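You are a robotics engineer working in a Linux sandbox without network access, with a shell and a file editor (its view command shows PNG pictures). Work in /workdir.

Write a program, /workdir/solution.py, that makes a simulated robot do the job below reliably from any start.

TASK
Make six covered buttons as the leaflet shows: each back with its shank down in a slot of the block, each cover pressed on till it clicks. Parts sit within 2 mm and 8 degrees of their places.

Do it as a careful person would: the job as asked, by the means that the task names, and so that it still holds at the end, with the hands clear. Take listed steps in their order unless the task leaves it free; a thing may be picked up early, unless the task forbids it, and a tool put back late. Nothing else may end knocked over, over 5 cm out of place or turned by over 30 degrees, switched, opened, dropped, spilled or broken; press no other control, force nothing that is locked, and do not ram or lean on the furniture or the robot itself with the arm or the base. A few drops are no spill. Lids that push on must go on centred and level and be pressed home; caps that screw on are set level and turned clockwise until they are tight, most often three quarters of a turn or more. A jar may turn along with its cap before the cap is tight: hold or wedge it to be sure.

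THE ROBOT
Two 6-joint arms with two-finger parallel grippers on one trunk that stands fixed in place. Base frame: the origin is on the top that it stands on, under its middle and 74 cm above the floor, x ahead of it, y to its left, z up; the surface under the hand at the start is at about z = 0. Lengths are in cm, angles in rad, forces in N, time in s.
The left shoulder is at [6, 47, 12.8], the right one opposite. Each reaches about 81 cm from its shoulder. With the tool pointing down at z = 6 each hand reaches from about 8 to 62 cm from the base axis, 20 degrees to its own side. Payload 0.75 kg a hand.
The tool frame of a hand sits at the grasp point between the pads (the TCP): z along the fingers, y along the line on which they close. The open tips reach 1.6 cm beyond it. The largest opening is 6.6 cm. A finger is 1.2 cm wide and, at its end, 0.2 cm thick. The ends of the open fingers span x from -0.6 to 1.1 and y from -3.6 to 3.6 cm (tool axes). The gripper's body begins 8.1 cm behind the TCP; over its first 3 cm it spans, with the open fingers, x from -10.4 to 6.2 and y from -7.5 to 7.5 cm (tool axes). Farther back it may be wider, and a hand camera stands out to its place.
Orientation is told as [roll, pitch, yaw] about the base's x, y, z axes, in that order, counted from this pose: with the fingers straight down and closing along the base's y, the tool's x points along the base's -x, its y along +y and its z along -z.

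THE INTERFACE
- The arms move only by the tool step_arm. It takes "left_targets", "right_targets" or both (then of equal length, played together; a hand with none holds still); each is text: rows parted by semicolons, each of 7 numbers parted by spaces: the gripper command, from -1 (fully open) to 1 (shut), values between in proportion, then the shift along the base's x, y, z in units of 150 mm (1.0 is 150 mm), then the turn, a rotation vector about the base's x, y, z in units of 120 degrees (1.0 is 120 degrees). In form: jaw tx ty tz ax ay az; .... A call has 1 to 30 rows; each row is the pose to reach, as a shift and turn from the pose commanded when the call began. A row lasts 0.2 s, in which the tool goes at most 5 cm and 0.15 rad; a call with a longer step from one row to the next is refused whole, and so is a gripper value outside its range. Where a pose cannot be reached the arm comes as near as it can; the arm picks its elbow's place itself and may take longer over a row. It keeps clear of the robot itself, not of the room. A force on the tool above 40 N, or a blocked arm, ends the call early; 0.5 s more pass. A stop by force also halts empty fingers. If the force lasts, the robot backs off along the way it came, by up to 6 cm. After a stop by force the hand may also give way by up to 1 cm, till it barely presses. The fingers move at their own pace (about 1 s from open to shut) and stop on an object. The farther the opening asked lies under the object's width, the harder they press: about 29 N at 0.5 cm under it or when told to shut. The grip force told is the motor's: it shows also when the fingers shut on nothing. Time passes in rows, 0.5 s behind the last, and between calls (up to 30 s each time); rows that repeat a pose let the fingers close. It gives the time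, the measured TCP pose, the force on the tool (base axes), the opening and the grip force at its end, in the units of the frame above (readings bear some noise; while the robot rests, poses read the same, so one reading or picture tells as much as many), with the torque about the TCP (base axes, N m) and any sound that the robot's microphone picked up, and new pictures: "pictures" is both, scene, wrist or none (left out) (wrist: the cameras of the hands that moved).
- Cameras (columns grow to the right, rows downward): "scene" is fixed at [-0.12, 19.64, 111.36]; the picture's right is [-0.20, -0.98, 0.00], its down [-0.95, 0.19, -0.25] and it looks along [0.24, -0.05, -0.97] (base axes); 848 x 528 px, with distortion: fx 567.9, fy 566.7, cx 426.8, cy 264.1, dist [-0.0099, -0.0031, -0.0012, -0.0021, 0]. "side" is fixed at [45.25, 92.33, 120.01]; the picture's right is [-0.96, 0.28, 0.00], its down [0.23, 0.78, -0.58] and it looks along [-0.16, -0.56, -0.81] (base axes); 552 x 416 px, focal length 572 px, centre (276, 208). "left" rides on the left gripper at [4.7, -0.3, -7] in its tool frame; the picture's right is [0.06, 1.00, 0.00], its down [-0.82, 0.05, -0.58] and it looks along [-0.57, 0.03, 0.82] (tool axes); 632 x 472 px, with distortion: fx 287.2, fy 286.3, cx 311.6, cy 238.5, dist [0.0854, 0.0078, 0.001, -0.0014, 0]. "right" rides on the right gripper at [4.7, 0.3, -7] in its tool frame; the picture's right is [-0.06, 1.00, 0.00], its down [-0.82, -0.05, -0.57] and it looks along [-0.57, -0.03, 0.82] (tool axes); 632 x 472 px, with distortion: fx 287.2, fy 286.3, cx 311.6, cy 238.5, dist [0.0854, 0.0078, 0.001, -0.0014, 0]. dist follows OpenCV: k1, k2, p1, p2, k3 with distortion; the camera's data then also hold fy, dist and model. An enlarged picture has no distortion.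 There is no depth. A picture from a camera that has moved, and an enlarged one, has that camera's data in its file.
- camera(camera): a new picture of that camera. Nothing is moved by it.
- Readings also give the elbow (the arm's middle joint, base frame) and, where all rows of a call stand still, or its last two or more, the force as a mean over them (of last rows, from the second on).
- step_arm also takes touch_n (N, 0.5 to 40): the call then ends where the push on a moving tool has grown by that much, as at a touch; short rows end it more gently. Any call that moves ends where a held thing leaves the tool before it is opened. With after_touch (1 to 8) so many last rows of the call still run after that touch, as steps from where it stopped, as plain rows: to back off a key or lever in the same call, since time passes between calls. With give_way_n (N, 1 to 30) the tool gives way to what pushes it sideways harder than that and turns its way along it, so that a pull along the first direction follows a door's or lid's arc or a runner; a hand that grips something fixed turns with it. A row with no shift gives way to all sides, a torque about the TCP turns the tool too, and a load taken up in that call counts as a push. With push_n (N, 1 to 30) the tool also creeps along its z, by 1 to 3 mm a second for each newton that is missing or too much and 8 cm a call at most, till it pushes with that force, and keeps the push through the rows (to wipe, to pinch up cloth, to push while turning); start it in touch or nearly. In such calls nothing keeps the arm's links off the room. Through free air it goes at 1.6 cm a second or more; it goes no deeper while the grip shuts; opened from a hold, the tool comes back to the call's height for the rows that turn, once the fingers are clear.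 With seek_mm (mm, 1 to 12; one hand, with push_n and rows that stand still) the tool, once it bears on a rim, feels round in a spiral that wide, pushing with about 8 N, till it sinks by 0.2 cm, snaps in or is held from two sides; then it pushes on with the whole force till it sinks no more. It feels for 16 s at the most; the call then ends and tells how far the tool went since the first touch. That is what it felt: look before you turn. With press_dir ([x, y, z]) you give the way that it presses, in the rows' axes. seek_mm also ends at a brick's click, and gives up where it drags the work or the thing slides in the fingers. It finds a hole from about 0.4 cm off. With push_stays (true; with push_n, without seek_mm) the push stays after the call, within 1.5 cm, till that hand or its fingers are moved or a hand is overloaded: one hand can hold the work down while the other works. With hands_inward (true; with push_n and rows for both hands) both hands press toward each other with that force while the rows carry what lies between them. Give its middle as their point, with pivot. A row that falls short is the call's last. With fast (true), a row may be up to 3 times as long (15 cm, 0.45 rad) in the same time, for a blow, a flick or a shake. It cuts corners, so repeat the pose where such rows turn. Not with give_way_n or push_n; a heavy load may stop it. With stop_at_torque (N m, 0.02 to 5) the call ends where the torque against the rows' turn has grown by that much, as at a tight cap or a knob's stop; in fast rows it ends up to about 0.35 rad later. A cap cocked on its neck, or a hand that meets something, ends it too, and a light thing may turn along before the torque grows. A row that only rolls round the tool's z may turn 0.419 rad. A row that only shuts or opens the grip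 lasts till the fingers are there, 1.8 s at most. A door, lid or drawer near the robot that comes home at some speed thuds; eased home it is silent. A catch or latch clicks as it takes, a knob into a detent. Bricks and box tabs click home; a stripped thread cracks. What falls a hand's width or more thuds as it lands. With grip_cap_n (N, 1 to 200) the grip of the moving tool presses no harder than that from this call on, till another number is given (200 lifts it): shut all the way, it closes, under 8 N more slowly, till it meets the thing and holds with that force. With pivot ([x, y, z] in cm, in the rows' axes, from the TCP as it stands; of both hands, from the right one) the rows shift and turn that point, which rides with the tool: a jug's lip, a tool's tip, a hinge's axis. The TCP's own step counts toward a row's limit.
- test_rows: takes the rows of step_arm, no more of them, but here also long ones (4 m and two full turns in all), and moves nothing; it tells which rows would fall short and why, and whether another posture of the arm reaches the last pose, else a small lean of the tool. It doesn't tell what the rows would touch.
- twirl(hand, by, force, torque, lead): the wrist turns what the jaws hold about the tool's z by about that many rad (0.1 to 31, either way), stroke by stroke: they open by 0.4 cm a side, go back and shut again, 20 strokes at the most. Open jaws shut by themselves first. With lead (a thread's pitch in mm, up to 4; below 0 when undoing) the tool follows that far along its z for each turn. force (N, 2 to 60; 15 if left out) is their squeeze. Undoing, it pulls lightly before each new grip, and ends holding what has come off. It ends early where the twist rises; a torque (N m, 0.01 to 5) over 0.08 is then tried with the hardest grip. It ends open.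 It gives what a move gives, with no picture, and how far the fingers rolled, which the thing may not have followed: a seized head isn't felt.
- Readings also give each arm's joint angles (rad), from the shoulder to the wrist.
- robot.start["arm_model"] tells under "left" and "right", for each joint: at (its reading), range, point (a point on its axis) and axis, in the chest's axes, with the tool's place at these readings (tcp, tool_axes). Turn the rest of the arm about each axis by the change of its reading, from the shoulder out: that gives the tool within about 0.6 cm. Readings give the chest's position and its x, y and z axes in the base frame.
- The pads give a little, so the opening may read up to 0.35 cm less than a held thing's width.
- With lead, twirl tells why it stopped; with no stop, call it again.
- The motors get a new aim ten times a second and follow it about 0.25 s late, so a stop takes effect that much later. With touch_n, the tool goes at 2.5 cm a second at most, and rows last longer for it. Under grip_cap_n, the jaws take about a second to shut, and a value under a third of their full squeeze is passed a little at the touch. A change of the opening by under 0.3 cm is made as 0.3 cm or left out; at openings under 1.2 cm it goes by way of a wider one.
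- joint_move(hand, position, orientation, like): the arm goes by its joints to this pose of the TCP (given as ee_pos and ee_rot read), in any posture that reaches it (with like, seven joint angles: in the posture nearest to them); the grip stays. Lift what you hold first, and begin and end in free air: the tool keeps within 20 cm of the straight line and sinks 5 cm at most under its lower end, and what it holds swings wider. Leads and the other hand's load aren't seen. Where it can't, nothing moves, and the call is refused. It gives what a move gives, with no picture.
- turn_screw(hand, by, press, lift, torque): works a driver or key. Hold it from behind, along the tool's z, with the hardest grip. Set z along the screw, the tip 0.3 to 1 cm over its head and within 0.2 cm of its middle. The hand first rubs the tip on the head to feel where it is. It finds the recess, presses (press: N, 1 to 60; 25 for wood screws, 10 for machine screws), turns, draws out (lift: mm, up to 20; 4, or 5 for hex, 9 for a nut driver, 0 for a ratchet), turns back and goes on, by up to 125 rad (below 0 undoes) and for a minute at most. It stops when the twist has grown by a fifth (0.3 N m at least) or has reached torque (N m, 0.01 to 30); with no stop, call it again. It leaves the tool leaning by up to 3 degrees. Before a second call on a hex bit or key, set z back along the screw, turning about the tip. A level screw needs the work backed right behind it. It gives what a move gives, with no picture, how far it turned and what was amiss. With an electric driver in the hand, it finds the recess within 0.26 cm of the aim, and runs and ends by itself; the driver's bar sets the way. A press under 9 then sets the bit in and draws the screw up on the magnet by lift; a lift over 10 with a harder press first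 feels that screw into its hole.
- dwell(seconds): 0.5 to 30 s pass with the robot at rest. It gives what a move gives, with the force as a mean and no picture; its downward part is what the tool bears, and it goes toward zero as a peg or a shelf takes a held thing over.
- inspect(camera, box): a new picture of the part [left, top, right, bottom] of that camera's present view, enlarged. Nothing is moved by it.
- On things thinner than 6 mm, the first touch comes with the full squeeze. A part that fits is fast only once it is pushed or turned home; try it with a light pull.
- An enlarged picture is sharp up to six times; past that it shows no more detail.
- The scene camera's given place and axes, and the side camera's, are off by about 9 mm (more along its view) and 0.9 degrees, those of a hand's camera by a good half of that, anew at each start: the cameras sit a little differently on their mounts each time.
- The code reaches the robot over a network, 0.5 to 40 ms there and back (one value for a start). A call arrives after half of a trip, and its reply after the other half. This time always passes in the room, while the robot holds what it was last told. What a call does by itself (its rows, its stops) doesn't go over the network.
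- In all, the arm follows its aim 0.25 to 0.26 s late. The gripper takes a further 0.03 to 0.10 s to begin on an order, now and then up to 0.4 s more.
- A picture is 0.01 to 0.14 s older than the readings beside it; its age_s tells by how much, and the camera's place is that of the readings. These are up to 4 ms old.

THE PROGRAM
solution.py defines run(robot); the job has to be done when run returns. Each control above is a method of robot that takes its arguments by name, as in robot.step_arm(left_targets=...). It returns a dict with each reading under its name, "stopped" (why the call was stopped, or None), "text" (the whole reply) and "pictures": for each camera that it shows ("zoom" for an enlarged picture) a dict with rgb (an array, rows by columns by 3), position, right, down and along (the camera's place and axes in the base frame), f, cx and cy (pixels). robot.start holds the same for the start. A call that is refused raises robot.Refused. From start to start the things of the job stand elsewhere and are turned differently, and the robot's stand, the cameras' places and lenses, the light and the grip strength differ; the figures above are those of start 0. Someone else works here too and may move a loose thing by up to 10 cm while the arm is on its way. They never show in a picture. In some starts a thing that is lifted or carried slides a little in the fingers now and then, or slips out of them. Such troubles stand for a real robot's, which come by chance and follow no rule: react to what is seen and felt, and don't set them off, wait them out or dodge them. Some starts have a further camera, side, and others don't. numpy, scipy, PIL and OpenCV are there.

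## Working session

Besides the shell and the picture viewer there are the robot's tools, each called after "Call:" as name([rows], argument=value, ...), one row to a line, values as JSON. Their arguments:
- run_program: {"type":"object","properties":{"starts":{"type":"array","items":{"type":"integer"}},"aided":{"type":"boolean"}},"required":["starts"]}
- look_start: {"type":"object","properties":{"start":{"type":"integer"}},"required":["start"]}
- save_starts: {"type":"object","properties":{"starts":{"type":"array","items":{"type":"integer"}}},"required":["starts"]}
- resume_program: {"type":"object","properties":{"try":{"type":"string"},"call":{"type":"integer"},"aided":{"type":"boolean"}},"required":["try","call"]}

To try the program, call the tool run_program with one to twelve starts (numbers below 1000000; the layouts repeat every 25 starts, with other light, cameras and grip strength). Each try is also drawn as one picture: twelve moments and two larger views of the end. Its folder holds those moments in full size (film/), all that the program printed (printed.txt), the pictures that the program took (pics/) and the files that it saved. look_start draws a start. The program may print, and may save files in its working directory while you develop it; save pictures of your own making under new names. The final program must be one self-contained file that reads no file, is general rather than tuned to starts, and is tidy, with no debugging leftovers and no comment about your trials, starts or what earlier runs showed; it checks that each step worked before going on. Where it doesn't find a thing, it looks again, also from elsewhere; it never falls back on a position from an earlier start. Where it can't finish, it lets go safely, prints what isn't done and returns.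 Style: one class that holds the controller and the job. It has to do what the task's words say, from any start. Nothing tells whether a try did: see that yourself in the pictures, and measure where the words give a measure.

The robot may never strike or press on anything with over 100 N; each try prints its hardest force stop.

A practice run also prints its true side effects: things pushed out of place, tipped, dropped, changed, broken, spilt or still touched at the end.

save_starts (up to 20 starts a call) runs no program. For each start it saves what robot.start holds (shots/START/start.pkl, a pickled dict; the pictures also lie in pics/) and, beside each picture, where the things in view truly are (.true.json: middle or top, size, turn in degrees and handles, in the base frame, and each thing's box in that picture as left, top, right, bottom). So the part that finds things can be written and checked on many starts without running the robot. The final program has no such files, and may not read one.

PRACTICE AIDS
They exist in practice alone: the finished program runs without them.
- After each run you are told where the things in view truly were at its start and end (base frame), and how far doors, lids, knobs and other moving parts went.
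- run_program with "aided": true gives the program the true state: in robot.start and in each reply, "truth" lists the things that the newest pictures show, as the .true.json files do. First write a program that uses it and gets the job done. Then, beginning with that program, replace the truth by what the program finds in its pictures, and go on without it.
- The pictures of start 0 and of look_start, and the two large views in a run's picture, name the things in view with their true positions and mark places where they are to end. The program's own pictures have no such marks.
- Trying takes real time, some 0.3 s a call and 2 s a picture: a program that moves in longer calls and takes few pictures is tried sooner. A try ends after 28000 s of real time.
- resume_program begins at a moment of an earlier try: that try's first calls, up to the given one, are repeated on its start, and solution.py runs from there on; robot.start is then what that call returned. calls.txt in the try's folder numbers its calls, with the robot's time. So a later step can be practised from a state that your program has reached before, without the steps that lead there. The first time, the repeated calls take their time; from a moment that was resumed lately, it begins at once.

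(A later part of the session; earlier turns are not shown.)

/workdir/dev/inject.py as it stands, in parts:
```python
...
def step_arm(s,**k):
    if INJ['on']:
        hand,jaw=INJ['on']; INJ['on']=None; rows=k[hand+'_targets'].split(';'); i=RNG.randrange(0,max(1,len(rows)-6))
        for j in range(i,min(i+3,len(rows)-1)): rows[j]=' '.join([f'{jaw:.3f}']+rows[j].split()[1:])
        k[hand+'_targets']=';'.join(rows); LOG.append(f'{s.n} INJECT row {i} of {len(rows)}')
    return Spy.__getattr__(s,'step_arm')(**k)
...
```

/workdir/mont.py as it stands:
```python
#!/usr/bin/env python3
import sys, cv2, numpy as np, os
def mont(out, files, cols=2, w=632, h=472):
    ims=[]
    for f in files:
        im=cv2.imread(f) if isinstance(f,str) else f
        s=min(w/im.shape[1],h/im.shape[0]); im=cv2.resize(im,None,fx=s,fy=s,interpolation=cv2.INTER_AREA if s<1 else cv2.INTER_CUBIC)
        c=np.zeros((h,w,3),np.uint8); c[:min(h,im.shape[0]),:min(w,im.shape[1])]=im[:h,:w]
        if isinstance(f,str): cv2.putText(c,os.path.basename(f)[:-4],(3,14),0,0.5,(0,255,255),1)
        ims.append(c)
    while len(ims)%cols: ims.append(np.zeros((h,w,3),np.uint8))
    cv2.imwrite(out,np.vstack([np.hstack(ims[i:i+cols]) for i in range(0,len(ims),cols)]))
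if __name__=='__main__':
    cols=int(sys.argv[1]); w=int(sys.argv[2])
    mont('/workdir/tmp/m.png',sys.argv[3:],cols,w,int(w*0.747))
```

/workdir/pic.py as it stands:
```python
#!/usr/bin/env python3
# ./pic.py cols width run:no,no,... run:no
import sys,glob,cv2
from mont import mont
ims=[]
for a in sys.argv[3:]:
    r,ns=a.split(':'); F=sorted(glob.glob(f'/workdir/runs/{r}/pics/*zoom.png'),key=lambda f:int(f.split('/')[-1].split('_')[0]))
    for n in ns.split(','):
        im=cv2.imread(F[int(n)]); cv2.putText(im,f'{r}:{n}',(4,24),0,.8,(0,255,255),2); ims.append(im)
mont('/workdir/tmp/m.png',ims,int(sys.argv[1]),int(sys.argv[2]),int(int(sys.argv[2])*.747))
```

Call:
run_program(starts=[204,209,215,221,222,227], aided=true)

```text
start 204: the program ran to its end; ended at 872 s after 489 calls; force stops 0; side effects: none; picture: runs/023_start204/film.png
truly, at the start (base frame, cm): large button back middle [43.1, 56.8, 0.8], turned -86.0 degrees; large button back middle [37.7, 39.0, 1.6], turned 0.0 degrees; large button back middle [33.9, 56.5, 0.8], turned -103.0 degrees; small button back middle [37.7, 46.2, 1.6], turned 0.0 degrees; small button back middle [30.2, 29.2, 1.6], turned -58.0 degrees; small button back middle [48.0, 41.3, 0.8], turned -29.0 degrees; blue button cover middle [19.3, -21.0, 0.7], turned -130.0 degrees; yellow button cover middle [36.1, -3.4, 1.5], turned -172.0 degrees; red button cover middle [15.6, -5.4, 0.7], turned -24.0 degrees; green button cover middle [30.6, -20.5, 1.5], turned -90.0 degrees; pink button cover middle [38.6, -13.3, 1.5], turned -90.0 degrees; orange button cover middle [29.4, -13.1, 1.5], turned 32.0 degrees; orange neckerchief middle [36.4, -47.4, 2.0], its own corners [[34.7, -60.5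, 0.1], [40.9, -47.5, 0.1], [42.8, -33.0, 0.1], [24.0, -45.4, 0.1]], 24% lying open; back board middle [33.7, 39.0, 0.8], turned -90.0 degrees; button block middle [33.7, 14.0, 1.0], turned -90.0 degrees; cover board middle [34.6, -13.3, 0.4], turned -90.0 degrees
truly, at the end (base frame, cm): large button back middle [36.8, 20.8, 2.0], turned -90.0 degrees; large button back middle [36.8, 7.2, 2.0], turned 90.0 degrees; large button back middle [36.8, 13.9, 2.0], turned -90.0 degrees; small button back middle [30.2, 20.8, 2.0], turned 90.0 degrees; small button back middle [30.2, 7.2, 2.0], turned -90.0 degrees; small button back middle [30.2, 14.0, 2.0], turned -90.0 degrees; blue button cover middle [36.8, 20.8, 2.8], turned -102.0 degrees; yellow button cover middle [36.8, 13.9, 2.8], turned -157.0 degrees; red button cover middle [36.8, 7.2, 2.8], turned 6.0 degrees; green button cover middle [30.2, 20.8, 2.8], turned -30.0 degrees; pink button cover middle [30.2, 14.0, 2.8], turned -42.0 degrees; orange button cover middle [30.2, 7.2, 2.8], turned 48.0 degrees; orange neckerchief middle [36.4, -47.4, 2.0], its own corners [[34.7, -60.5, 0.1], [40.9, -47.5, 0.1], [42.8, -33.0, 0.1], [24.0, -45.4, 0.1]], 24% lying open; back board middle [33.6, 39.0, 0.8], turned -90.0 degrees; yellow t-shirt middle [32.5, 78.0, 2.2], its own corners (two of the hem, then the upper outer ends) [[37.5, 80.3, 0.3], [32.1, 77.4, 0.2], [29.3, 84.2, 0.1], [36.9, 66.5, 0.1]], the middle of its top edge [28.0, 74.5, 0.2], 22% lying open; button block middle [33.7, 14.0, 1.0], turned -90.0 degrees
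Setback: the blue cover is not where it was seen.
All six buttons are made.
867 s real, 108 pictures

start 209: the program ran to its end; ended at 1030 s after 578 calls; force stops 0; side effects: none; picture: runs/023_start209/film.png
truly, at the start (base frame, cm): large button back middle [19.9, 50.3, 0.8], turned 34.0 degrees; large button back middle [37.7, 44.0, 1.6], turned 0.0 degrees; large button back middle [27.3, 54.3, 1.6], turned -136.0 degrees; small button back middle [37.7, 51.2, 1.6], turned 0.0 degrees; small button back middle [50.0, 54.7, 0.8], turned 74.0 degrees; small button back middle [30.2, 62.5, 0.8], turned -26.0 degrees; blue button cover middle [56.5, -16.1, 0.7], turned 62.0 degrees; yellow button cover middle [24.3, -24.5, 0.7], turned -76.0 degrees; red button cover middle [19.2, 0.8, 0.7], turned -64.0 degrees; green button cover middle [30.4, -14.4, 1.5], turned -95.0 degrees; pink button cover middle [39.0, -8.0, 1.5], turned -95.0 degrees; orange button cover middle [19.6, 9.2, 0.7], turned 2.0 degrees; orange neckerchief middle [36.4, -42.4, 2.0], its own corners [[34.7, -55.5, 0.1], [40.9, -42.5, 0.1], [42.8, -28.0, 0.1], [24.0, -40.4, 0.1]], 24% lying open; back board middle [33.7, 44.0, 0.8], turned -90.0 degrees; button block middle [33.7, 19.0, 1.0], turned -90.0 degrees; button leaflet middle [57.6, 18.3, 13.3], turned -87.0 degrees
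truly, at the end (base frame, cm): large button back middle [36.8, 19.0, 2.0], turned -90.0 degrees; large button back middle [36.8, 12.1, 2.0], turned 90.0 degrees; large button back middle [36.8, 25.8, 2.0], turned -90.0 degrees; small button back middle [30.2, 12.1, 2.0], turned 90.0 degrees; small button back middle [30.2, 19.0, 2.0], turned 90.0 degrees; small button back middle [30.2, 25.8, 2.0], turned -90.0 degrees; blue button cover middle [36.8, 25.8, 2.8], turned 123.0 degrees; yellow button cover middle [36.8, 19.0, 2.8], turned -19.0 degrees; red button cover middle [36.8, 12.1, 2.8], turned -33.0 degrees; green button cover middle [30.2, 25.8, 2.8], turned -80.0 degrees; pink button cover middle [30.2, 19.0, 2.8], turned -35.0 degrees; orange button cover middle [30.2, 12.1, 2.8], turned 19.0 degrees; orange neckerchief middle [36.4, -42.4, 2.0], its own corners [[34.7, -55.5, 0.1], [40.9, -42.5, 0.1], [42.8, -28.0, 0.1], [24.0, -40.4, 0.1]], 24% lying open; back board middle [33.8, 44.0, 0.8], turned -90.0 degrees; button block middle [33.7, 19.0, 1.0], turned -90.0 degrees; yellow t-shirt middle [32.5, 83.0, 2.2], its own corners (two of the hem, then the upper outer ends) [[37.5, 85.3, 0.3], [32.1, 82.4, 0.2], [29.3, 89.2, 0.1], [36.9, 71.5, 0.1]], the middle of its top edge [28.0, 79.5, 0.2], 22% lying open
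Setback: the large back does not sit well in the fingers.
Setback: the small back does not sit well in the fingers.
Setback: the green cover is not where it was seen.
Setback: the green cover is not where it was seen.
All six buttons are made.
1030 s real, 141 pictures

start 215: the program ran to its end; ended at 1226 s after 687 calls; force stops 0; side effects: none; picture: runs/023_start215/film.png
truly, at the start (base frame, cm): large button back middle [47.1, 37.5, 0.8], turned -170.0 degrees; large button back middle [37.7, 34.0, 1.6], turned 0.0 degrees; large button back middle [14.7, 19.0, 0.8], turned -132.0 degrees; small button back middle [37.7, 41.2, 1.6], turned 0.0 degrees; small button back middle [58.0, 42.6, 0.8], turned 170.0 degrees; small button back middle [40.1, 58.8, 0.8], turned 144.0 degrees; blue button cover middle [54.3, -19.7, 0.7], turned -154.0 degrees; yellow button cover middle [18.4, 3.0, 0.7], turned -176.0 degrees; red button cover middle [29.7, -16.0, 1.5], turned -90.0 degrees; green button cover middle [29.7, -23.2, 1.5], turned -90.0 degrees; pink button cover middle [37.7, -16.0, 1.5], turned -90.0 degrees; orange button cover middle [47.3, -20.3, 0.7], turned -176.0 degrees; cover board middle [33.7, -16.0, 0.4], turned -90.0 degrees; button block middle [33.7, 9.0, 1.0], turned -90.0 degrees; back board middle [33.7, 34.0, 0.8], turned -90.0 degrees; button leaflet middle [56.9, 11.0, 13.3], turned -95.0 degrees
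truly, at the end (base frame, cm): large button back middle [36.8, 15.9, 2.0], turned -90.0 degrees; large button back middle [36.8, 9.0, 2.0], turned 90.0 degrees; large button back middle [36.8, 2.2, 2.0], turned -90.0 degrees; small button back middle [30.2, 2.2, 2.0], turned 90.0 degrees; small button back middle [30.2, 9.0, 2.0], turned -90.0 degrees; small button back middle [30.2, 15.8, 2.0], turned 89.0 degrees; blue button cover middle [36.8, 15.9, 2.8], turned -64.0 degrees; yellow button cover middle [36.8, 9.0, 2.8], turned -145.0 degrees; red button cover middle [36.8, 2.2, 2.8], turned -45.0 degrees; green button cover middle [30.2, 15.8, 2.8], turned -44.0 degrees; pink button cover middle [30.2, 9.0, 2.8], turned -44.0 degrees; orange button cover middle [30.2, 2.2, 2.8], turned -131.0 degrees; orange neckerchief middle [36.4, -52.3, 2.0], its own corners [[34.8, -65.5, 0.1], [40.9, -52.4, 0.1], [42.8, -38.0, 0.1], [24.0, -50.4, 0.1]], 24% lying open; back board middle [33.8, 34.0, 0.8], turned -90.0 degrees; yellow t-shirt middle [32.5, 73.0, 2.2], its own corners (two of the hem, then the upper outer ends) [[37.5, 75.4, 0.3], [32.1, 72.4, 0.2], [29.2, 79.2, 0.1], [36.9, 61.5, 0.1]], the middle of its top edge [28.0, 69.5, 0.2], 22% lying open; cover board middle [33.7, -16.0, 0.4], turned -90.0 degrees
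Setback: the large back does not sit well in the fingers.
Setback: the small back does not sit well in the fingers.
Setback: the upturned small back is not where it was seen.
Setback: the upturned small back is not where it was seen.
All six buttons are made.
1194 s real, 148 pictures

start 221: the program ran to its end; ended at 1491 s after 764 calls; force stops 1, the hardest at 44 N; side effects: none; picture: runs/023_start221/film.png
truly, at the start (base frame, cm): large button back middle [11.2, 32.8, 0.8], turned -97.0 degrees; large button back middle [37.7, 39.0, 1.6], turned 0.0 degrees; large button back middle [20.6, 22.1, 0.8], turned -56.0 degrees; small button back middle [37.7, 46.2, 1.6], turned 0.0 degrees; small button back middle [18.4, 7.0, 0.8], turned -59.0 degrees; small button back middle [22.8, 36.7, 0.8], turned 48.0 degrees; blue button cover middle [52.5, -30.9, 0.7], turned -93.0 degrees; yellow button cover middle [35.4, -3.0, 1.5], turned -18.0 degrees; red button cover middle [40.6, -17.2, 1.5], turned -31.0 degrees; green button cover middle [29.7, -18.2, 1.5], turned -90.0 degrees; pink button cover middle [37.7, -11.0, 1.5], turned -90.0 degrees; orange button cover middle [13.0, -7.6, 0.7], turned -148.0 degrees; cover board middle [33.7, -11.0, 0.4], turned -90.0 degrees; button block middle [33.7, 14.0, 1.0], turned -90.0 degrees; back board middle [33.7, 39.0, 0.8], turned -90.0 degrees; button leaflet middle [56.9, 11.4, 13.3], turned -80.0 degrees
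truly, at the end (base frame, cm): large button back middle [36.8, 14.0, 2.0], turned -90.0 degrees; large button back middle [36.8, 20.8, 2.0], turned -90.0 degrees; large button back middle [36.8, 7.2, 2.0], turned 90.0 degrees; small button back middle [30.2, 20.9, 2.0], turned 90.0 degrees; small button back middle [30.2, 14.1, 2.0], turned -90.0 degrees; blue button cover middle [36.8, 20.8, 2.8], turned -4.0 degrees; yellow button cover middle [36.8, 14.0, 2.8], turned -54.0 degrees; red button cover middle [36.8, 7.2, 2.8], turned 15.0 degrees; green button cover middle [30.2, 20.9, 2.8], turned -30.0 degrees; pink button cover middle [30.2, 14.1, 2.8], turned -73.0 degrees; orange button cover middle [30.2, 7.2, 2.8], turned -117.0 degrees; orange neckerchief middle [36.4, -47.3, 2.0], its own corners [[34.8, -60.5, 0.1], [40.9, -47.4, 0.1], [42.8, -33.0, 0.1], [24.0, -45.4, 0.1]], 24% lying open; back board middle [33.6, 39.0, 0.8], turned -90.0 degrees; yellow t-shirt middle [32.5, 78.0, 2.2], its own corners (two of the hem, then the upper outer ends) [[37.5, 80.4, 0.3], [32.1, 77.4, 0.2], [29.2, 84.2, 0.1], [36.9, 66.5, 0.1]], the middle of its top edge [28.0, 74.5, 0.2], 22% lying open; button block middle [33.7, 14.0, 1.0], turned -90.0 degrees; cover board middle [33.6, -11.7, 0.4], turned -90.0 degrees
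Setback: the large back does not sit well in the fingers.
Setback: the upturned large back is not where it was seen.
Setback: no large back is to be seen.
Setback: the left arm was stopped: stopped in row 2 (left hand): the force on the tool passed its limit at 44 N (the readings are from after the stop); the commanded pose is now the measured one.
Setback: the small back does not sit well in the fingers.
Setback: the small back does not sit well in the fingers.
All six buttons are made.
1415 s real, 191 pictures

start 222: the program ran to its end; ended at 1041 s after 571 calls; force stops 0; side effects: none; picture: runs/023_start222/film.png
truly, at the start (base frame, cm): large button back middle [50.3, 54.4, 0.8], turned -15.0 degrees; large button back middle [37.7, 44.0, 1.6], turned 0.0 degrees; large button back middle [34.6, 64.6, 0.8], turned -50.0 degrees; small button back middle [37.7, 51.2, 1.6], turned 0.0 degrees; small button back middle [20.0, 34.5, 0.8], turned -55.0 degrees; small button back middle [17.8, 4.7, 0.8], turned 143.0 degrees; blue button cover middle [49.3, -22.8, 0.7], turned 99.0 degrees; yellow button cover middle [25.4, 4.4, 1.2], turned 159.0 degrees; red button cover middle [48.7, -11.0, 0.7], turned 140.0 degrees; green button cover middle [29.7, -13.2, 1.5], turned -90.0 degrees; pink button cover middle [37.7, -6.0, 1.5], turned -90.0 degrees; orange button cover middle [17.8, -13.8, 0.7], turned 102.0 degrees; cover board middle [33.7, -6.0, 0.4], turned -90.0 degrees; button block middle [33.7, 19.0, 1.0], turned -90.0 degrees; back board middle [33.7, 44.0, 0.8], turned -90.0 degrees; button leaflet middle [58.2, 19.7, 13.3], turned -103.0 degrees
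truly, at the end (base frame, cm): large button back middle [36.8, 19.0, 2.0], turned -90.0 degrees; large button back middle [36.8, 12.3, 2.0], turned 90.0 degrees; large button back middle [36.8, 25.8, 2.0], turned -90.0 degrees; small button back middle [30.2, 25.8, 2.0], turned -90.0 degrees; small button back middle [30.2, 12.2, 2.0], turned -90.0 degrees; small button back middle [30.2, 19.0, 2.0], turned -90.0 degrees; blue button cover middle [36.8, 25.8, 2.8], turned 175.0 degrees; yellow button cover middle [36.8, 19.0, 2.8], turned 159.0 degrees; red button cover middle [36.8, 12.3, 2.8], turned -127.0 degrees; green button cover middle [30.2, 25.8, 2.8], turned -60.0 degrees; pink button cover middle [30.2, 19.0, 2.8], turned -76.0 degrees; orange button cover middle [30.2, 12.2, 2.8], turned 131.0 degrees; back board middle [33.7, 44.1, 0.8], turned -90.0 degrees; orange neckerchief middle [36.4, -42.3, 2.0], its own corners [[34.8, -55.5, 0.1], [40.9, -42.4, 0.1], [42.8, -28.0, 0.1], [24.0, -40.4, 0.1]], 24% lying open; button block middle [33.7, 19.0, 1.0], turned -90.0 degrees; yellow t-shirt middle [32.5, 83.0, 2.2], its own corners (two of the hem, then the upper outer ends) [[37.5, 85.4, 0.3], [32.1, 82.4, 0.2], [29.2, 89.2, 0.1], [36.9, 71.5, 0.1]], the middle of its top edge [27.9, 79.5, 0.2], 22% lying open
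Setback: the large back is gone from under the hand.
Setback: the small back does not sit well in the fingers.
Setback: the small back does not sit well in the fingers.
Setback: the red cover does not sit well in the fingers.
Setback: the orange cover does not sit well in the fingers.
All six buttons are made.
1060 s real, 152 pictures

start 227: the program ran to its end; ended at 1009 s after 521 calls; force stops 0; side effects: none; picture: runs/023_start227/film.png
truly, at the start (base frame, cm): large button back middle [13.5, 4.4, 0.8], turned -90.0 degrees; large button back middle [32.7, 34.0, 1.6], turned 0.0 degrees; large button back middle [45.0, 46.4, 0.8], turned 114.0 degrees; small button back middle [32.7, 41.2, 1.6], turned 0.0 degrees; small button back middle [17.9, 13.9, 0.8], turned 166.0 degrees; small button back middle [21.3, 34.0, 1.6], turned 6.0 degrees; blue button cover middle [38.6, -17.0, 1.1], turned 26.0 degrees; yellow button cover middle [28.9, -7.9, 1.5], turned -153.0 degrees; red button cover middle [8.9, -2.0, 0.7], turned 90.0 degrees; green button cover middle [24.7, -23.2, 1.5], turned -90.0 degrees; pink button cover middle [32.7, -16.0, 1.5], turned -90.0 degrees; orange button cover middle [14.6, -17.0, 0.7], turned -68.0 degrees; button block middle [28.7, 9.0, 1.0], turned -90.0 degrees; button leaflet middle [50.4, 9.6, 13.3], turned -95.0 degrees; cover board middle [28.7, -16.0, 0.4], turned -90.0 degrees; back board middle [28.7, 34.0, 0.8], turned -90.0 degrees
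truly, at the end (base frame, cm): large button back middle [31.8, 2.1, 2.0], turned -90.0 degrees; large button back middle [31.8, 8.9, 2.0], turned 90.0 degrees; large button back middle [31.8, 15.8, 2.0], turned 90.0 degrees; small button back middle [25.2, 15.8, 2.0], turned 90.0 degrees; small button back middle [25.2, 2.2, 2.0], turned -90.0 degrees; blue button cover middle [31.8, 15.8, 2.8], turned -60.0 degrees; yellow button cover middle [31.8, 8.9, 2.8], turned -154.0 degrees; red button cover middle [31.8, 2.1, 2.8], turned 61.0 degrees; green button cover middle [25.2, 15.8, 2.8], turned -46.0 degrees; pink button cover middle [25.2, 8.9, 2.8], turned -46.0 degrees; orange button cover middle [25.2, 2.2, 2.8], turned -53.0 degrees; orange neckerchief middle [31.4, -52.4, 2.0], its own corners [[29.7, -65.5, 0.1], [35.9, -52.5, 0.1], [37.8, -38.0, 0.1], [19.0, -50.4, 0.1]], 24% lying open; back board middle [28.8, 34.0, 0.8], turned -90.0 degrees; yellow t-shirt middle [27.5, 73.0, 2.2], its own corners (two of the hem, then the upper outer ends) [[32.5, 75.3, 0.3], [27.1, 72.4, 0.2], [24.3, 79.2, 0.1], [31.9, 61.5, 0.1]], the middle of its top edge [23.0, 69.5, 0.2], 22% lying open; cover board middle [28.7, -16.0, 0.4], turned -90.0 degrees; button block middle [28.7, 9.0, 1.0], turned -90.0 degrees
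Setback: the blue cover does not sit well in the fingers.
Setback: the blue cover does not sit well in the fingers.
Setback: the orange cover is not where it was seen.
All six buttons are made.
1038 s real, 128 pictures
```

```bash
cd /workdir && grep -n "SETBACK\|INJECT\|turn_over\|sweep" runs/023_start221/log.txt | cut -c1-200; grep -n -B22 "passed its limit" runs/023_start221/log.txt | cut -c1-260 | head -40; echo; grep -n -B6 "SETBACK.*not where" runs/023_start215/log.txt runs/023_start209/log.txt | cut -c19-330
```

```text
50:55 INJECT left large back
51:55 INJECT row 11 of 24
53:57   insert(1) SETBACK the large back does not sit well in the fingers pic21 gaps 0.0 6.6
69:79  turn_over() @197s
71:79 INJECT left upturned large back
72:79 INJECT row 5 of 16
85:93    pick(left, upturned large back[19.41 27.75  0.35]t0y30m1.00, (0.62)) SETBACK the upturned large back is not where it was seen pic33 gaps 6.58 6.6
116:125  sweep(large back) @295s
141:183  do_step(large back, 0) SETBACK no large back is to be seen pic70 gaps 6.57 6.6
161:207  turn_over() @517s
200:251    nudge(left, [ 0.15  0.   -0.11]) SETBACK the left arm was stopped: stopped in row 2 (left hand): the force on the tool passed its limit at 44 N (the readings are from after the stop); the c
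244:297 INJECT left small back
245:297 INJECT row 23 of 30
247:300   insert(5) SETBACK the small back does not sit well in the fingers pic100 gaps 0.0 6.6
263:322  turn_over() @750s
293:359 INJECT left small back
294:359 INJECT row 3 of 15
296:361   insert(5) SETBACK the small back does not sit well in the fingers pic115 gaps 0.0 6.6
177-225    nudge(left, [ 0.06  0.09 -0.06]) ->  [18.61 27.31  1.19]t36y-90
178-226    nudge(left, [ 0.06  0.09 -0.05]) ->  [18.61 27.32  1.18]t36y-89
179-227    nudge(left, [ 0.06  0.08 -0.04]) ->  [18.61 27.32  1.18]t36y-89
180-228    nudge(left, [ 0.06  0.08 -0.04]) ->  [18.62 27.32  1.18]t36y-90
181-229    set_gap(left, 0) ->  3.76 [19.12 27.53  1.12]t36y-90 room 2.6
182-234   nudge(left, [-0.   -0.   -0.35], 2) ->  [20.21 27.46  3.61]t54y0
183-235   nudge(left, [-0.   -0.   -0.35], 2) ->  [20.22 27.47  3.28]t53y0
184-236   nudge(left, [-0.   -0.   -0.35], 2) ->  [20.28 27.6   2.94]t52y1
185-237   nudge(left, [-0.   -0.   -0.35], 2) ->  [20.22 27.57  2.59]t51y1
186-238   nudge(left, [-0.   -0.   -0.35], 2) ->  [20.24 27.65  2.33]t51y1
187-239   nudge(left, [-0.   -0.   -0.35], 2) ->  [20.37 27.6   2.28]t50y1
188-240   set_gap(left, 0) ->  3.85 [20.31 27.6   2.  ]t50y1 room 3.9
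189-241   nudge(left, [-1.3 -0.  -0.4], 6) ->  [18.95 27.48  1.57]t53y-3
190-242   set_gap(left, 5.30) ->  5.35 [18.97 27.53  1.6 ]t53y-3 room 0.8
191-243  plan_grasp(left, large back[19.5 27.5  1.4]t0y-0m1.00) -> (0.22, [19.83 27.5   2.2 ]t0y-0) 
192-243  plan_grasp(right, large back[19.5 27.5  1.4]t0y-0m1.00) -> (inf, None) 
193-243  pick(left, large back[19.5 27.5  1.4]t0y-0m1.00) @571s
194-243   plan_grasp(left, large back[19.5 27.5  1.4]t0y-0m1.00, (0, -0.15, 0.15, -0.30, 0.30, -0.45, 0.45, -0.60, 0.60)) -> (0.22, [19.83 27.5   2.2 ]t0y-0) 
195-245   glance(left, [19.5 27.5  1.4], 8) -> (large back[17.48 25.95  1.53]t24y-8m0.84) 
196-245   plan_grasp(left, large back[17.48 25.95  1.53]t24y-8m0.84, (0, -0.15, 0.15, -0.30, 0.30, -0.45, 0.45, -0.60, 0.60)) -> (3.90, [17.44 26.12  2.38]t24y19) 
197-247   refit(pic84, large back, [17.48 25.95  1.53]t24y-8) -> [17.11 26.75  1.12]t23y-10 
198-250   nudge(left, [ 0.15 -0.01 -0.11]) ->  [16.92 26.94  2.11]t23y18
199:251     ! {'stopped': 'stopped in row 2 (left hand): the force on the tool passed its limit at 44 N (the readings are from after the stop); the commanded pose is now the measured one', 'stopped in row 2 (left hand)': 'the force on the tool passed its limit
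200:251    nudge(left, [ 0.15  0.   -0.11]) SETBACK the left arm was stopped: stopped in row 2 (left hand): the force on the tool passed its limit at 44 N (the readings are from after the stop); the commanded pose is now the measured one pic84 gaps 5.59 6.6

log.txt-191-192    nudge(left, [0.   0.   0.21]) ->  [19.61 24.4   1.64]t1y-60
log.txt-192-193    set_gap(left, 4.30) ->  4.27 [19.55 24.33  1.73]t1y-60 room 13.6
log.txt-193-194   lay_down(left, [19.5 24.5  0. ]t0y-90) -> upturned small back[19.46 24.58  0.56]t0y30m1.00 
log.txt-194-194   pick(left, upturned small back[19.46 24.58  0.56]t0y30m1.00, (0.62)) @400s
log.txt-195-194    plan_grasp(left, upturned small back[19.46 24.58  0.56]t0y30m1.00, (0.62)) -> (4.26, [19.47 23.56  1.23]t36y-90) 
log.txt-196-196    glance(left, [19.46 24.58  0.56], 8) -> () 
log.txt:197:197    pick(left, upturned small back[19.46 24.58  0.56]t0y30m1.00, (0.62)) SETBACK the upturned small back is not where it was seen pic59 gaps 6.56 6.6

log.txt-220-224    nudge(left, [0.   0.   0.42]) ->  [13.58 22.9   1.57]t1y-75
log.txt-221-225    set_gap(left, 4.30) ->  4.18 [12.48 22.65  1.71]t1y-76 room 12.0
log.txt-222-226   lay_down(left, [13.5 23.   0. ]t0y-60) -> upturned small back[13.46 23.19  0.64]t0y0m1.00 
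log.txt-223-226   pick(left, upturned small back[13.46 23.19  0.64]t0y0m1.00, (0.62)) @472s
log.txt-224-226    plan_grasp(left, upturned small back[13.46 23.19  0.64]t0y0m1.00, (0.62)) -> (4.20, [13.98 22.3   1.31]t36y-60) 
log.txt-225-228    glance(left, [13.46 23.19  0.64], 8) -> (upturned small back[13.04 20.13  0.87]t5y-0m0.82) 
log.txt:226:229    pick(left, upturned small back[13.46 23.19  0.64]t0y0m1.00, (0.62)) SETBACK the upturned small back is not where it was seen pic71 gaps 6.58 6.6

log.txt-471-478   nudge(right, [0.   0.   0.32]) ->  [22.73 -5.29  2.28]t1y60
log.txt-472-479   set_gap(right, 4.70) ->  4.69 [22.76 -5.34  2.38]t1y60 room 10.3
log.txt-473-480  lay_down(right) -> green cover[22.49 -5.57  1.72]t0y0m1.00 
log.txt-474-480  pick(left, green cover[22.49 -5.57  1.72]t0y0m1.00) @820s
log.txt-475-481   plan_grasp(left, green cover[22.49 -5.57  1.72]t0y0m1.00, (0, -0.15, 0.15, -0.30, 0.30, -0.45, 0.45, -0.60, 0.60)) -> (0.00, [22.58 -5.88  2.17]t0y-75) 
log.txt-476-483   glance(left, [22.49 -5.57  1.72], 8) -> () 
log.txt:477:484   pick(left, green cover[22.49 -5.57  1.72]t0y0m1.00) SETBACK the green cover is not where it was seen pic105 gaps 6.6 4.69

log.txt-497-509   nudge(right, [0.   0.   0.38]) ->  [22.68 -5.13  2.29]t0y60
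log.txt-498-510   set_gap(right, 4.70) ->  4.67 [22.6  -5.06  2.36]t0y60 room 10.1
log.txt-499-511  lay_down(right) -> green cover[22.5  -5.47  1.82]t0y-0m1.00 
log.txt-500-511  pick(left, green cover[22.5  -5.47  1.82]t0y-0m1.00) @892s
log.txt-501-512   plan_grasp(left, green cover[22.5  -5.47  1.82]t0y-0m1.00, (0, -0.15, 0.15, -0.30, 0.30, -0.45, 0.45, -0.60, 0.60)) -> (0.00, [22.58 -5.79  2.27]t0y-75) 
log.txt-502-515   glance(left, [22.5  -5.47  1.82], 8) -> () 
log.txt:503:516   pick(left, green cover[22.5  -5.47  1.82]t0y-0m1.00) SETBACK the green cover is not where it was seen pic117 gaps 6.6 4.67
```

```bash
cd /workdir && ./pic.py 3 632 023_start209:104,116 023_start215:58 023_start221:32,83,84; sed -n 478,492p runs/023_start209/log.txt | cut -c1-420; sed -n 86,120p runs/023_start221/log.txt | cut -c1-330
```

```text
484 survey() @830s
487  find_block(pic106, (15, -10), (48, 38)) -> [33.46 18.93  3.34]t1y1 
494 survey() ->  (green cover[ 30.41 -13.51   2.2 ]t0y0m0.97) leaflet [48.57 18.4   0.  ]t0y4
      TRUTH large back [36.8, 19.0, 2.0] T0; large back [36.8, 12.1, 2.0] T0; large back [36.8, 25.8, 2.0] T0; small back [30.2, 12.1, 2.0] T0; small back [30.2, 19.0, 2.0] T0; small back [30.2, 25.8, 2.0] T0; blue cover [36.8, 25.8, 2.8] T0; yellow cover [36.8, 19.0, 2.8] T0; red cover [36.8, 12.1, 2.8] T0; green cover [30.0, -13.7, 1.5] T0; pink cover [30.2, 19.0, 2.8] T0; orange cover [30.2, 12.1, 2.8] T0
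494 do_step(green cover, 3) @869s
494  plan_grasp(left, green cover[ 30.41 -13.51   2.2 ]t0y0m0.97) -> (2.58, [ 30.34 -13.25   2.66]t26y-75) 
494  plan_grasp(right, green cover[ 30.41 -13.51   2.2 ]t0y0m0.97) -> (0.01, [ 30.57 -13.22   2.65]t0y60) 
494  pick(right, green cover[ 30.41 -13.51   2.2 ]t0y0m0.97) @869s
495   plan_grasp(right, green cover[ 30.41 -13.51   2.2 ]t0y0m0.97, (0, -0.15, 0.15, -0.30, 0.30, -0.45, 0.45, -0.60, 0.60)) -> (0.01, [ 30.57 -13.22   2.65]t0y60) 
497   glance(right, [ 30.41 -13.51   2.2 ], 8) -> (green cover[ 29.38 -13.07   2.83]t2y-0m0.99) 
497   plan_grasp(right, green cover[ 29.38 -13.07   2.83]t2y-0m0.99, (0, -0.15, 0.15, -0.30, 0.30, -0.45, 0.45, -0.60, 0.60)) -> (0.23, [ 29.53 -12.77   3.27]t2y60) 
499   refit(pic115, green cover, [ 29.38 -13.07   2.83]t2y-0) -> [ 29.36 -13.15   2.92]t3y-0 
502   set_gap(right, 0) ->  3.3 [ 29.49 -12.84   3.34]t3y60 room 18.4
503  lay_down(right) @883s
503 INJECT right green cover
93 survey() @218s
96  find_block(pic34, (15, -10), (48, 38)) -> [32.83 14.09  4.1 ]t1y0 
103 survey() ->  (blue cover[ 52.29 -31.48   1.4 ]t0y0m0.96, small back[37.22 46.46  2.3 ]t0y-90m0.95, large back[10.43 32.78  1.5 ]t0y-9m0.94, red cover[ 40.33 -17.68   2.2 ]t0y-0m0.93, small back[22.26 36.77  1.5 ]t0y-42m0.92, green cover[ 29.37 -18.8    2.2 ]t0y0m0.92, small back[17.84  6.63  1.5 ]t0y32m0.92, yellow cover[35.
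      TRUTH large back [11.2, 32.8, 0.8] T0; large back [33.3, 25.5, 2.0] T124; large back [36.8, 7.2, 2.0] T0; small back [37.7, 46.2, 1.6] T0; small back [18.4, 7.0, 0.8] T0; small back [22.8, 36.7, 0.8] T0; blue cover [52.5, -30.9, 0.7] T0; yellow cover [35.4, -3.0, 1.5] T0; red cover [40.6, -17.2, 1.5] T0; green cover [29.7,
103 do_step(large back, 1) @259s
103  plan_grasp(left, large back[10.43 32.78  1.5 ]t0y-9m0.94) -> (1.89, [10.62 32.29  2.24]t9y-69) 
103  plan_grasp(right, large back[10.43 32.78  1.5 ]t0y-9m0.94) -> (inf, None) 
103  pick(left, large back[10.43 32.78  1.5 ]t0y-9m0.94) @259s
103   plan_grasp(left, large back[10.43 32.78  1.5 ]t0y-9m0.94, (0, -0.15, 0.15, -0.30, 0.30, -0.45, 0.45, -0.60, 0.60)) -> (1.89, [10.62 32.29  2.24]t9y-69) 
106   glance(left, [10.43 32.78  1.5 ], 8) -> (large back[10.41 32.54  1.28]t2y-6m0.78) 
106   plan_grasp(left, large back[10.41 32.54  1.28]t2y-6m0.78, (0, -0.15, 0.15, -0.30, 0.30, -0.45, 0.45, -0.60, 0.60)) -> (1.97, [10.63 32.03  1.99]t11y-66) 
108   refit(pic43, large back, [10.41 32.54  1.28]t2y-6) -> [10.42 32.52  1.24]t2y-6 
111   nudge(left, [-0.07  0.07 -0.05]) ->  [10.63 32.1   1.87]t10y-66
112   set_gap(left, 0) ->  3.87 [10.63 32.11  1.86]t10y-66 room 4.2
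113  insert(1) @277s
115   refit(pic44, large back, [36.38 14.06  4.96]t1y0) -> [36.45 14.09  4.92]t0y0 
115   track_block(pic44) ->  [33.4  13.75  2.  ]t0y0 [ 0.    0.   -0.14] [ 2.98  0.99 -4.23] held large back[0.34 0.03 0.74]t10y-60m0.00
117   refit(pic45, large back, [36.56 13.83  4.02]t0y0) -> [36.55 13.83  4.03]t1y1 
117   track_block(pic45) ->  [33.41 13.8   2.  ]t0y0 [ 0.    0.   -0.09] [ 3.2   0.93 -4.23] held large back[0.35 0.03 0.73]t10y-60m0.00
118    nudge(left, (-0.05, -0.01, -0.26)) ->  [36.76 13.41  4.6 ]t10y-60
119    nudge(left, (-0.04, -0.02, 0)) ->  [36.74 13.4   4.6 ]t10y-60
120    nudge(left, [-0.   -0.   -0.63], 3) ->  [36.72 13.4   3.92]t11y-60
121    nudge(left, [-0.  -0.  -0.6], 3) ->  [36.81 13.32  3.62]t10y-60
121   feel_in(1) -> True 
122   set_gap(left, 5.30) ->  5.25 [36.45 13.02  3.64]t11y-60 room 6.2
123  check_slot(large back, 1) @292s
125   track_block(pic46) ->  [33.41 13.78  2.  ]t0y0 [ 0.    0.   -0.06] [ 3.19  1.01 -4.23] held None
125   refit(pic46, large back, [36.51 13.78  2.8 ]t0y0) -> [36.55 13.76  2.72]t1y0 
125  check_slot(large back, 1) -> -0.08 TRUE [36.8, 14.0, 2.0] 0
125 do_step(large back, 0) @295s
125  sweep(large back) @295s
128   glance(right, [ 59.62 -14.39   1.  ], 16) -> () 
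131   glance(left, [50.31 36.77  1.  ], 16) -> () 
134   glance(right, [13.  0.  1.], 16) -> (small back[18.34  6.95  1.51]t2y31m0.95, orange cover[12.87 -7.64  1.37]t1y0m0.93) 
136   glance(right, [ 32. -24.   1.], 16) -> (green cover[ 29.48 -18.6    2.03]t0y-0m0.93, red cover[ 40.43 -17.54   2.04]t1y0m0.84, pink cover[ 37.49 -11.28   2.05]t6y0m0.73) 
```

View /workdir/tmp/m.png

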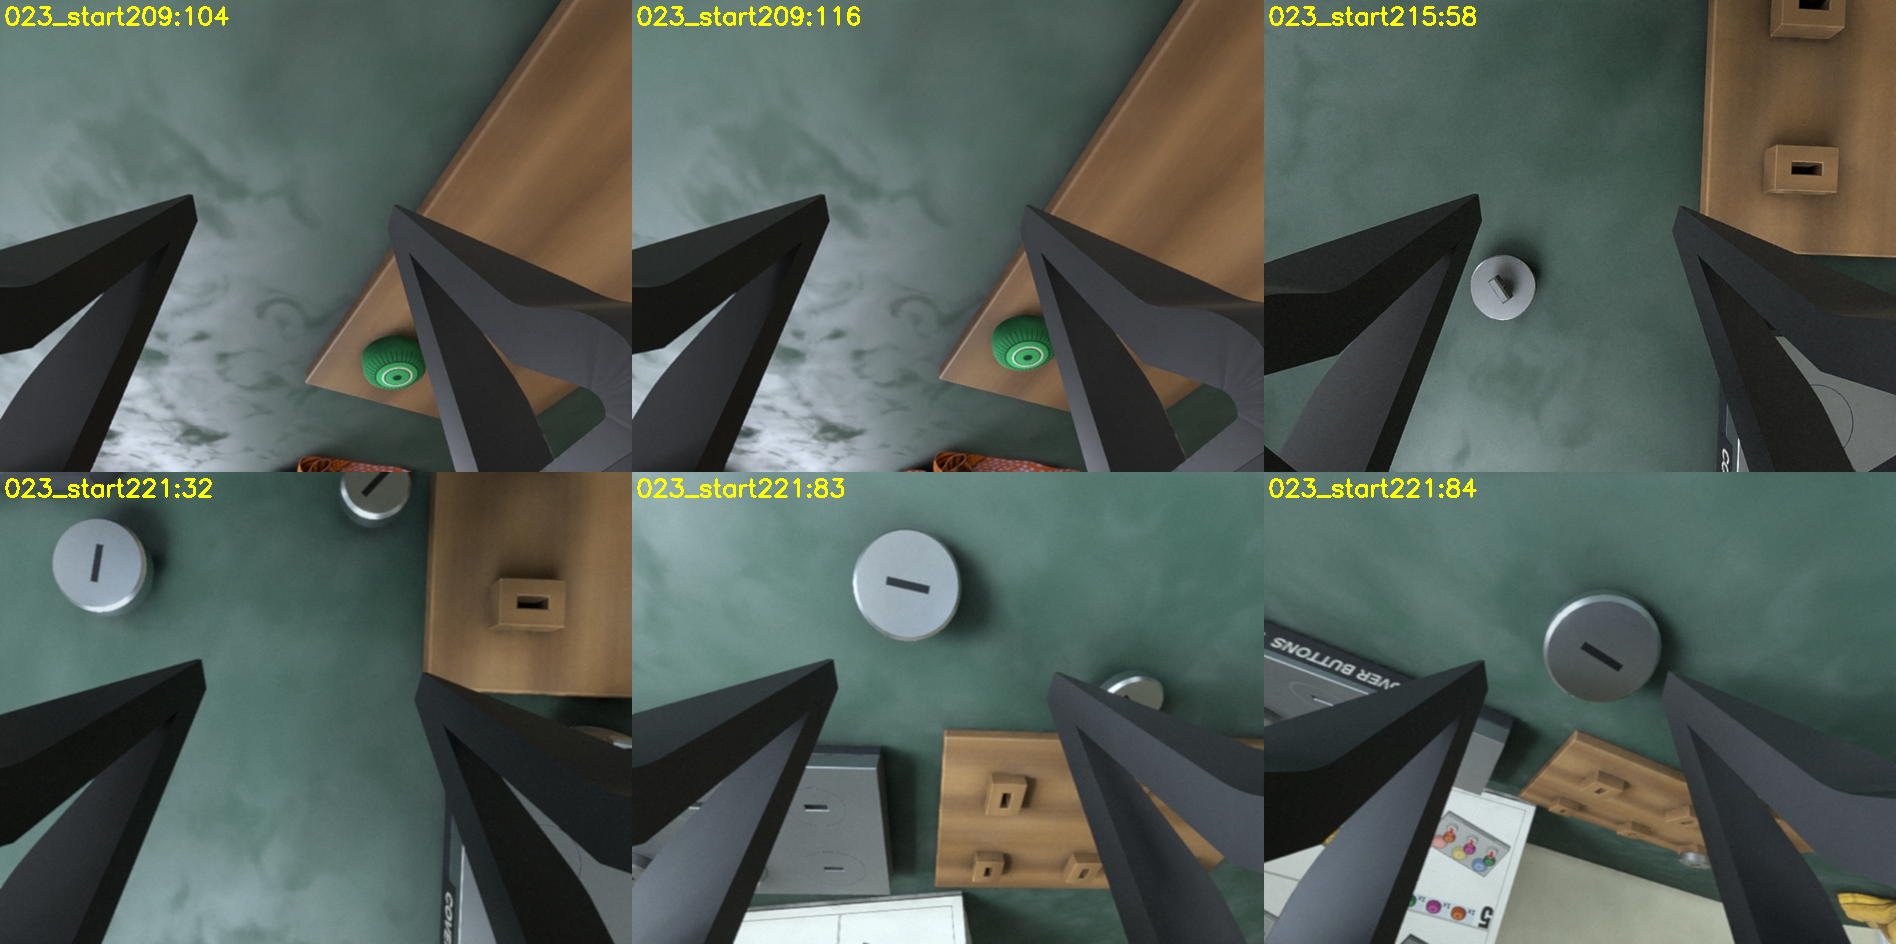

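```bash
cd /workdir && sed -n 246,252p runs/023_start221/calls.txt | cut -c1-600; cat > solution.py <<'EOF'
def run(robot):
    s=robot.start
    print({k:v for k,v in s.items() if k.startswith('left')})
    robot.camera(camera='left'); robot.inspect(camera='scene',box=[250,200,550,480])
    try: robot.camera(camera='side')
    except Exception as e: print(e)
    for i in range(3):
        s=robot.step_arm(left_targets='-0.667 0 0 0.01 0 0 0;-0.667 0 0 0.01 0 0 0;-0.667 0 0 0.01 0 0 0'); print(s['left_ee_pos'],s['left_contact_force'],s['left_moment'])
EOF
```

```text
246 569.5 s step_arm
247 569.6 s inspect
248 571.2 s step_arm
249 572.6 s step_arm
250 573.7 s step_arm
251 574.5 s step_arm
252 581.2 s step_arm
```

Call:
resume_program(try="023_start221", call=250)

```text
start 221: the program ran to its end; ended at 577 s after 6 calls; force stops 0; side effects: none; picture: runs/024_start221/film.png
truly, at the start (base frame, cm): large button back middle [11.2, 32.8, 0.8], turned -97.0 degrees; large button back middle [37.7, 39.0, 1.6], turned 0.0 degrees; large button back middle [20.6, 22.1, 0.8], turned -56.0 degrees; small button back middle [37.7, 46.2, 1.6], turned 0.0 degrees; small button back middle [18.4, 7.0, 0.8], turned -59.0 degrees; small button back middle [22.8, 36.7, 0.8], turned 48.0 degrees; blue button cover middle [52.5, -30.9, 0.7], turned -93.0 degrees; yellow button cover middle [35.4, -3.0, 1.5], turned -18.0 degrees; red button cover middle [40.6, -17.2, 1.5], turned -31.0 degrees; green button cover middle [29.7, -18.2, 1.5], turned -90.0 degrees; pink button cover middle [37.7, -11.0, 1.5], turned -90.0 degrees; orange button cover middle [13.0, -7.6, 0.7], turned -148.0 degrees; cover board middle [33.7, -11.0, 0.4], turned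 -90.0 degrees; button block middle [33.7, 14.0, 1.0], turned -90.0 degrees; back board middle [33.7, 39.0, 0.8], turned -90.0 degrees; button leaflet middle [56.9, 11.4, 13.3], turned -80.0 degrees
truly, at the end (base frame, cm): large button back middle [36.8, 14.0, 2.0], turned -90.0 degrees; large button back middle [18.3, 26.2, 0.8], turned 80.0 degrees; large button back middle [36.8, 7.2, 2.0], turned 90.0 degrees; small button back middle [37.7, 46.2, 1.6], turned 0.0 degrees; small button back middle [18.4, 7.0, 0.8], turned -59.0 degrees; small button back middle [22.8, 36.7, 0.8], turned 48.0 degrees; blue button cover middle [52.5, -30.9, 0.7], turned -93.0 degrees; yellow button cover middle [35.4, -3.0, 1.5], turned -18.0 degrees; red button cover middle [40.6, -17.2, 1.5], turned -31.0 degrees; green button cover middle [29.7, -18.2, 1.5], turned -90.0 degrees; pink button cover middle [37.7, -11.0, 1.5], turned -90.0 degrees; orange button cover middle [13.0, -7.6, 0.7], turned -148.0 degrees; orange neckerchief middle [36.4, -47.3, 2.0], its own corners [[34.8, -60.5, 0.1], [40.9, -47.4, 0.1], [42.8, -33.0, 0.1], [24.0, -45.4, 0.1]], 24% lying open; button block middle [33.7, 14.0, 1.0], turned -90.0 degrees; back board middle [33.7, 39.0, 0.8], turned -90.0 degrees; cover board middle [33.7, -11.0, 0.4], turned -90.0 degrees
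{'left_ee_pos': [16.95, 26.95, 2.2], 'left_ee_rot': [-0.253, -0.267, 0.475], 'left_contact_force': [-10.5, 9.1, 28.7], 'left_mean force': [-10.72, 8.85, 28.86], 'left_moment': [1.06, 0.56, 0.3], 'left_finger_gap': 5.62, 'left_grip_force': 2.9, 'left_joint angles': [1.346, -0.241, 0.0, 2.663, -0.571, 0.609, 2.241], 'left_elbow': [5.7, 48.4, 43.4], "left joints allow a turn about the tool's z of": [4.189, -0.698]}
[16.95, 26.95, 2.2] [-11.4, 6.2, 26.1] [0.98, 0.5, 0.16]
[16.93, 26.96, 2.2] [-5.1, 2.6, 12.7] [0.34, 0.32, -0.04]
[16.93, 27.0, 2.21] [-0.5, -3.1, 1.1] [-0.02, 0.1, -0.08]
```

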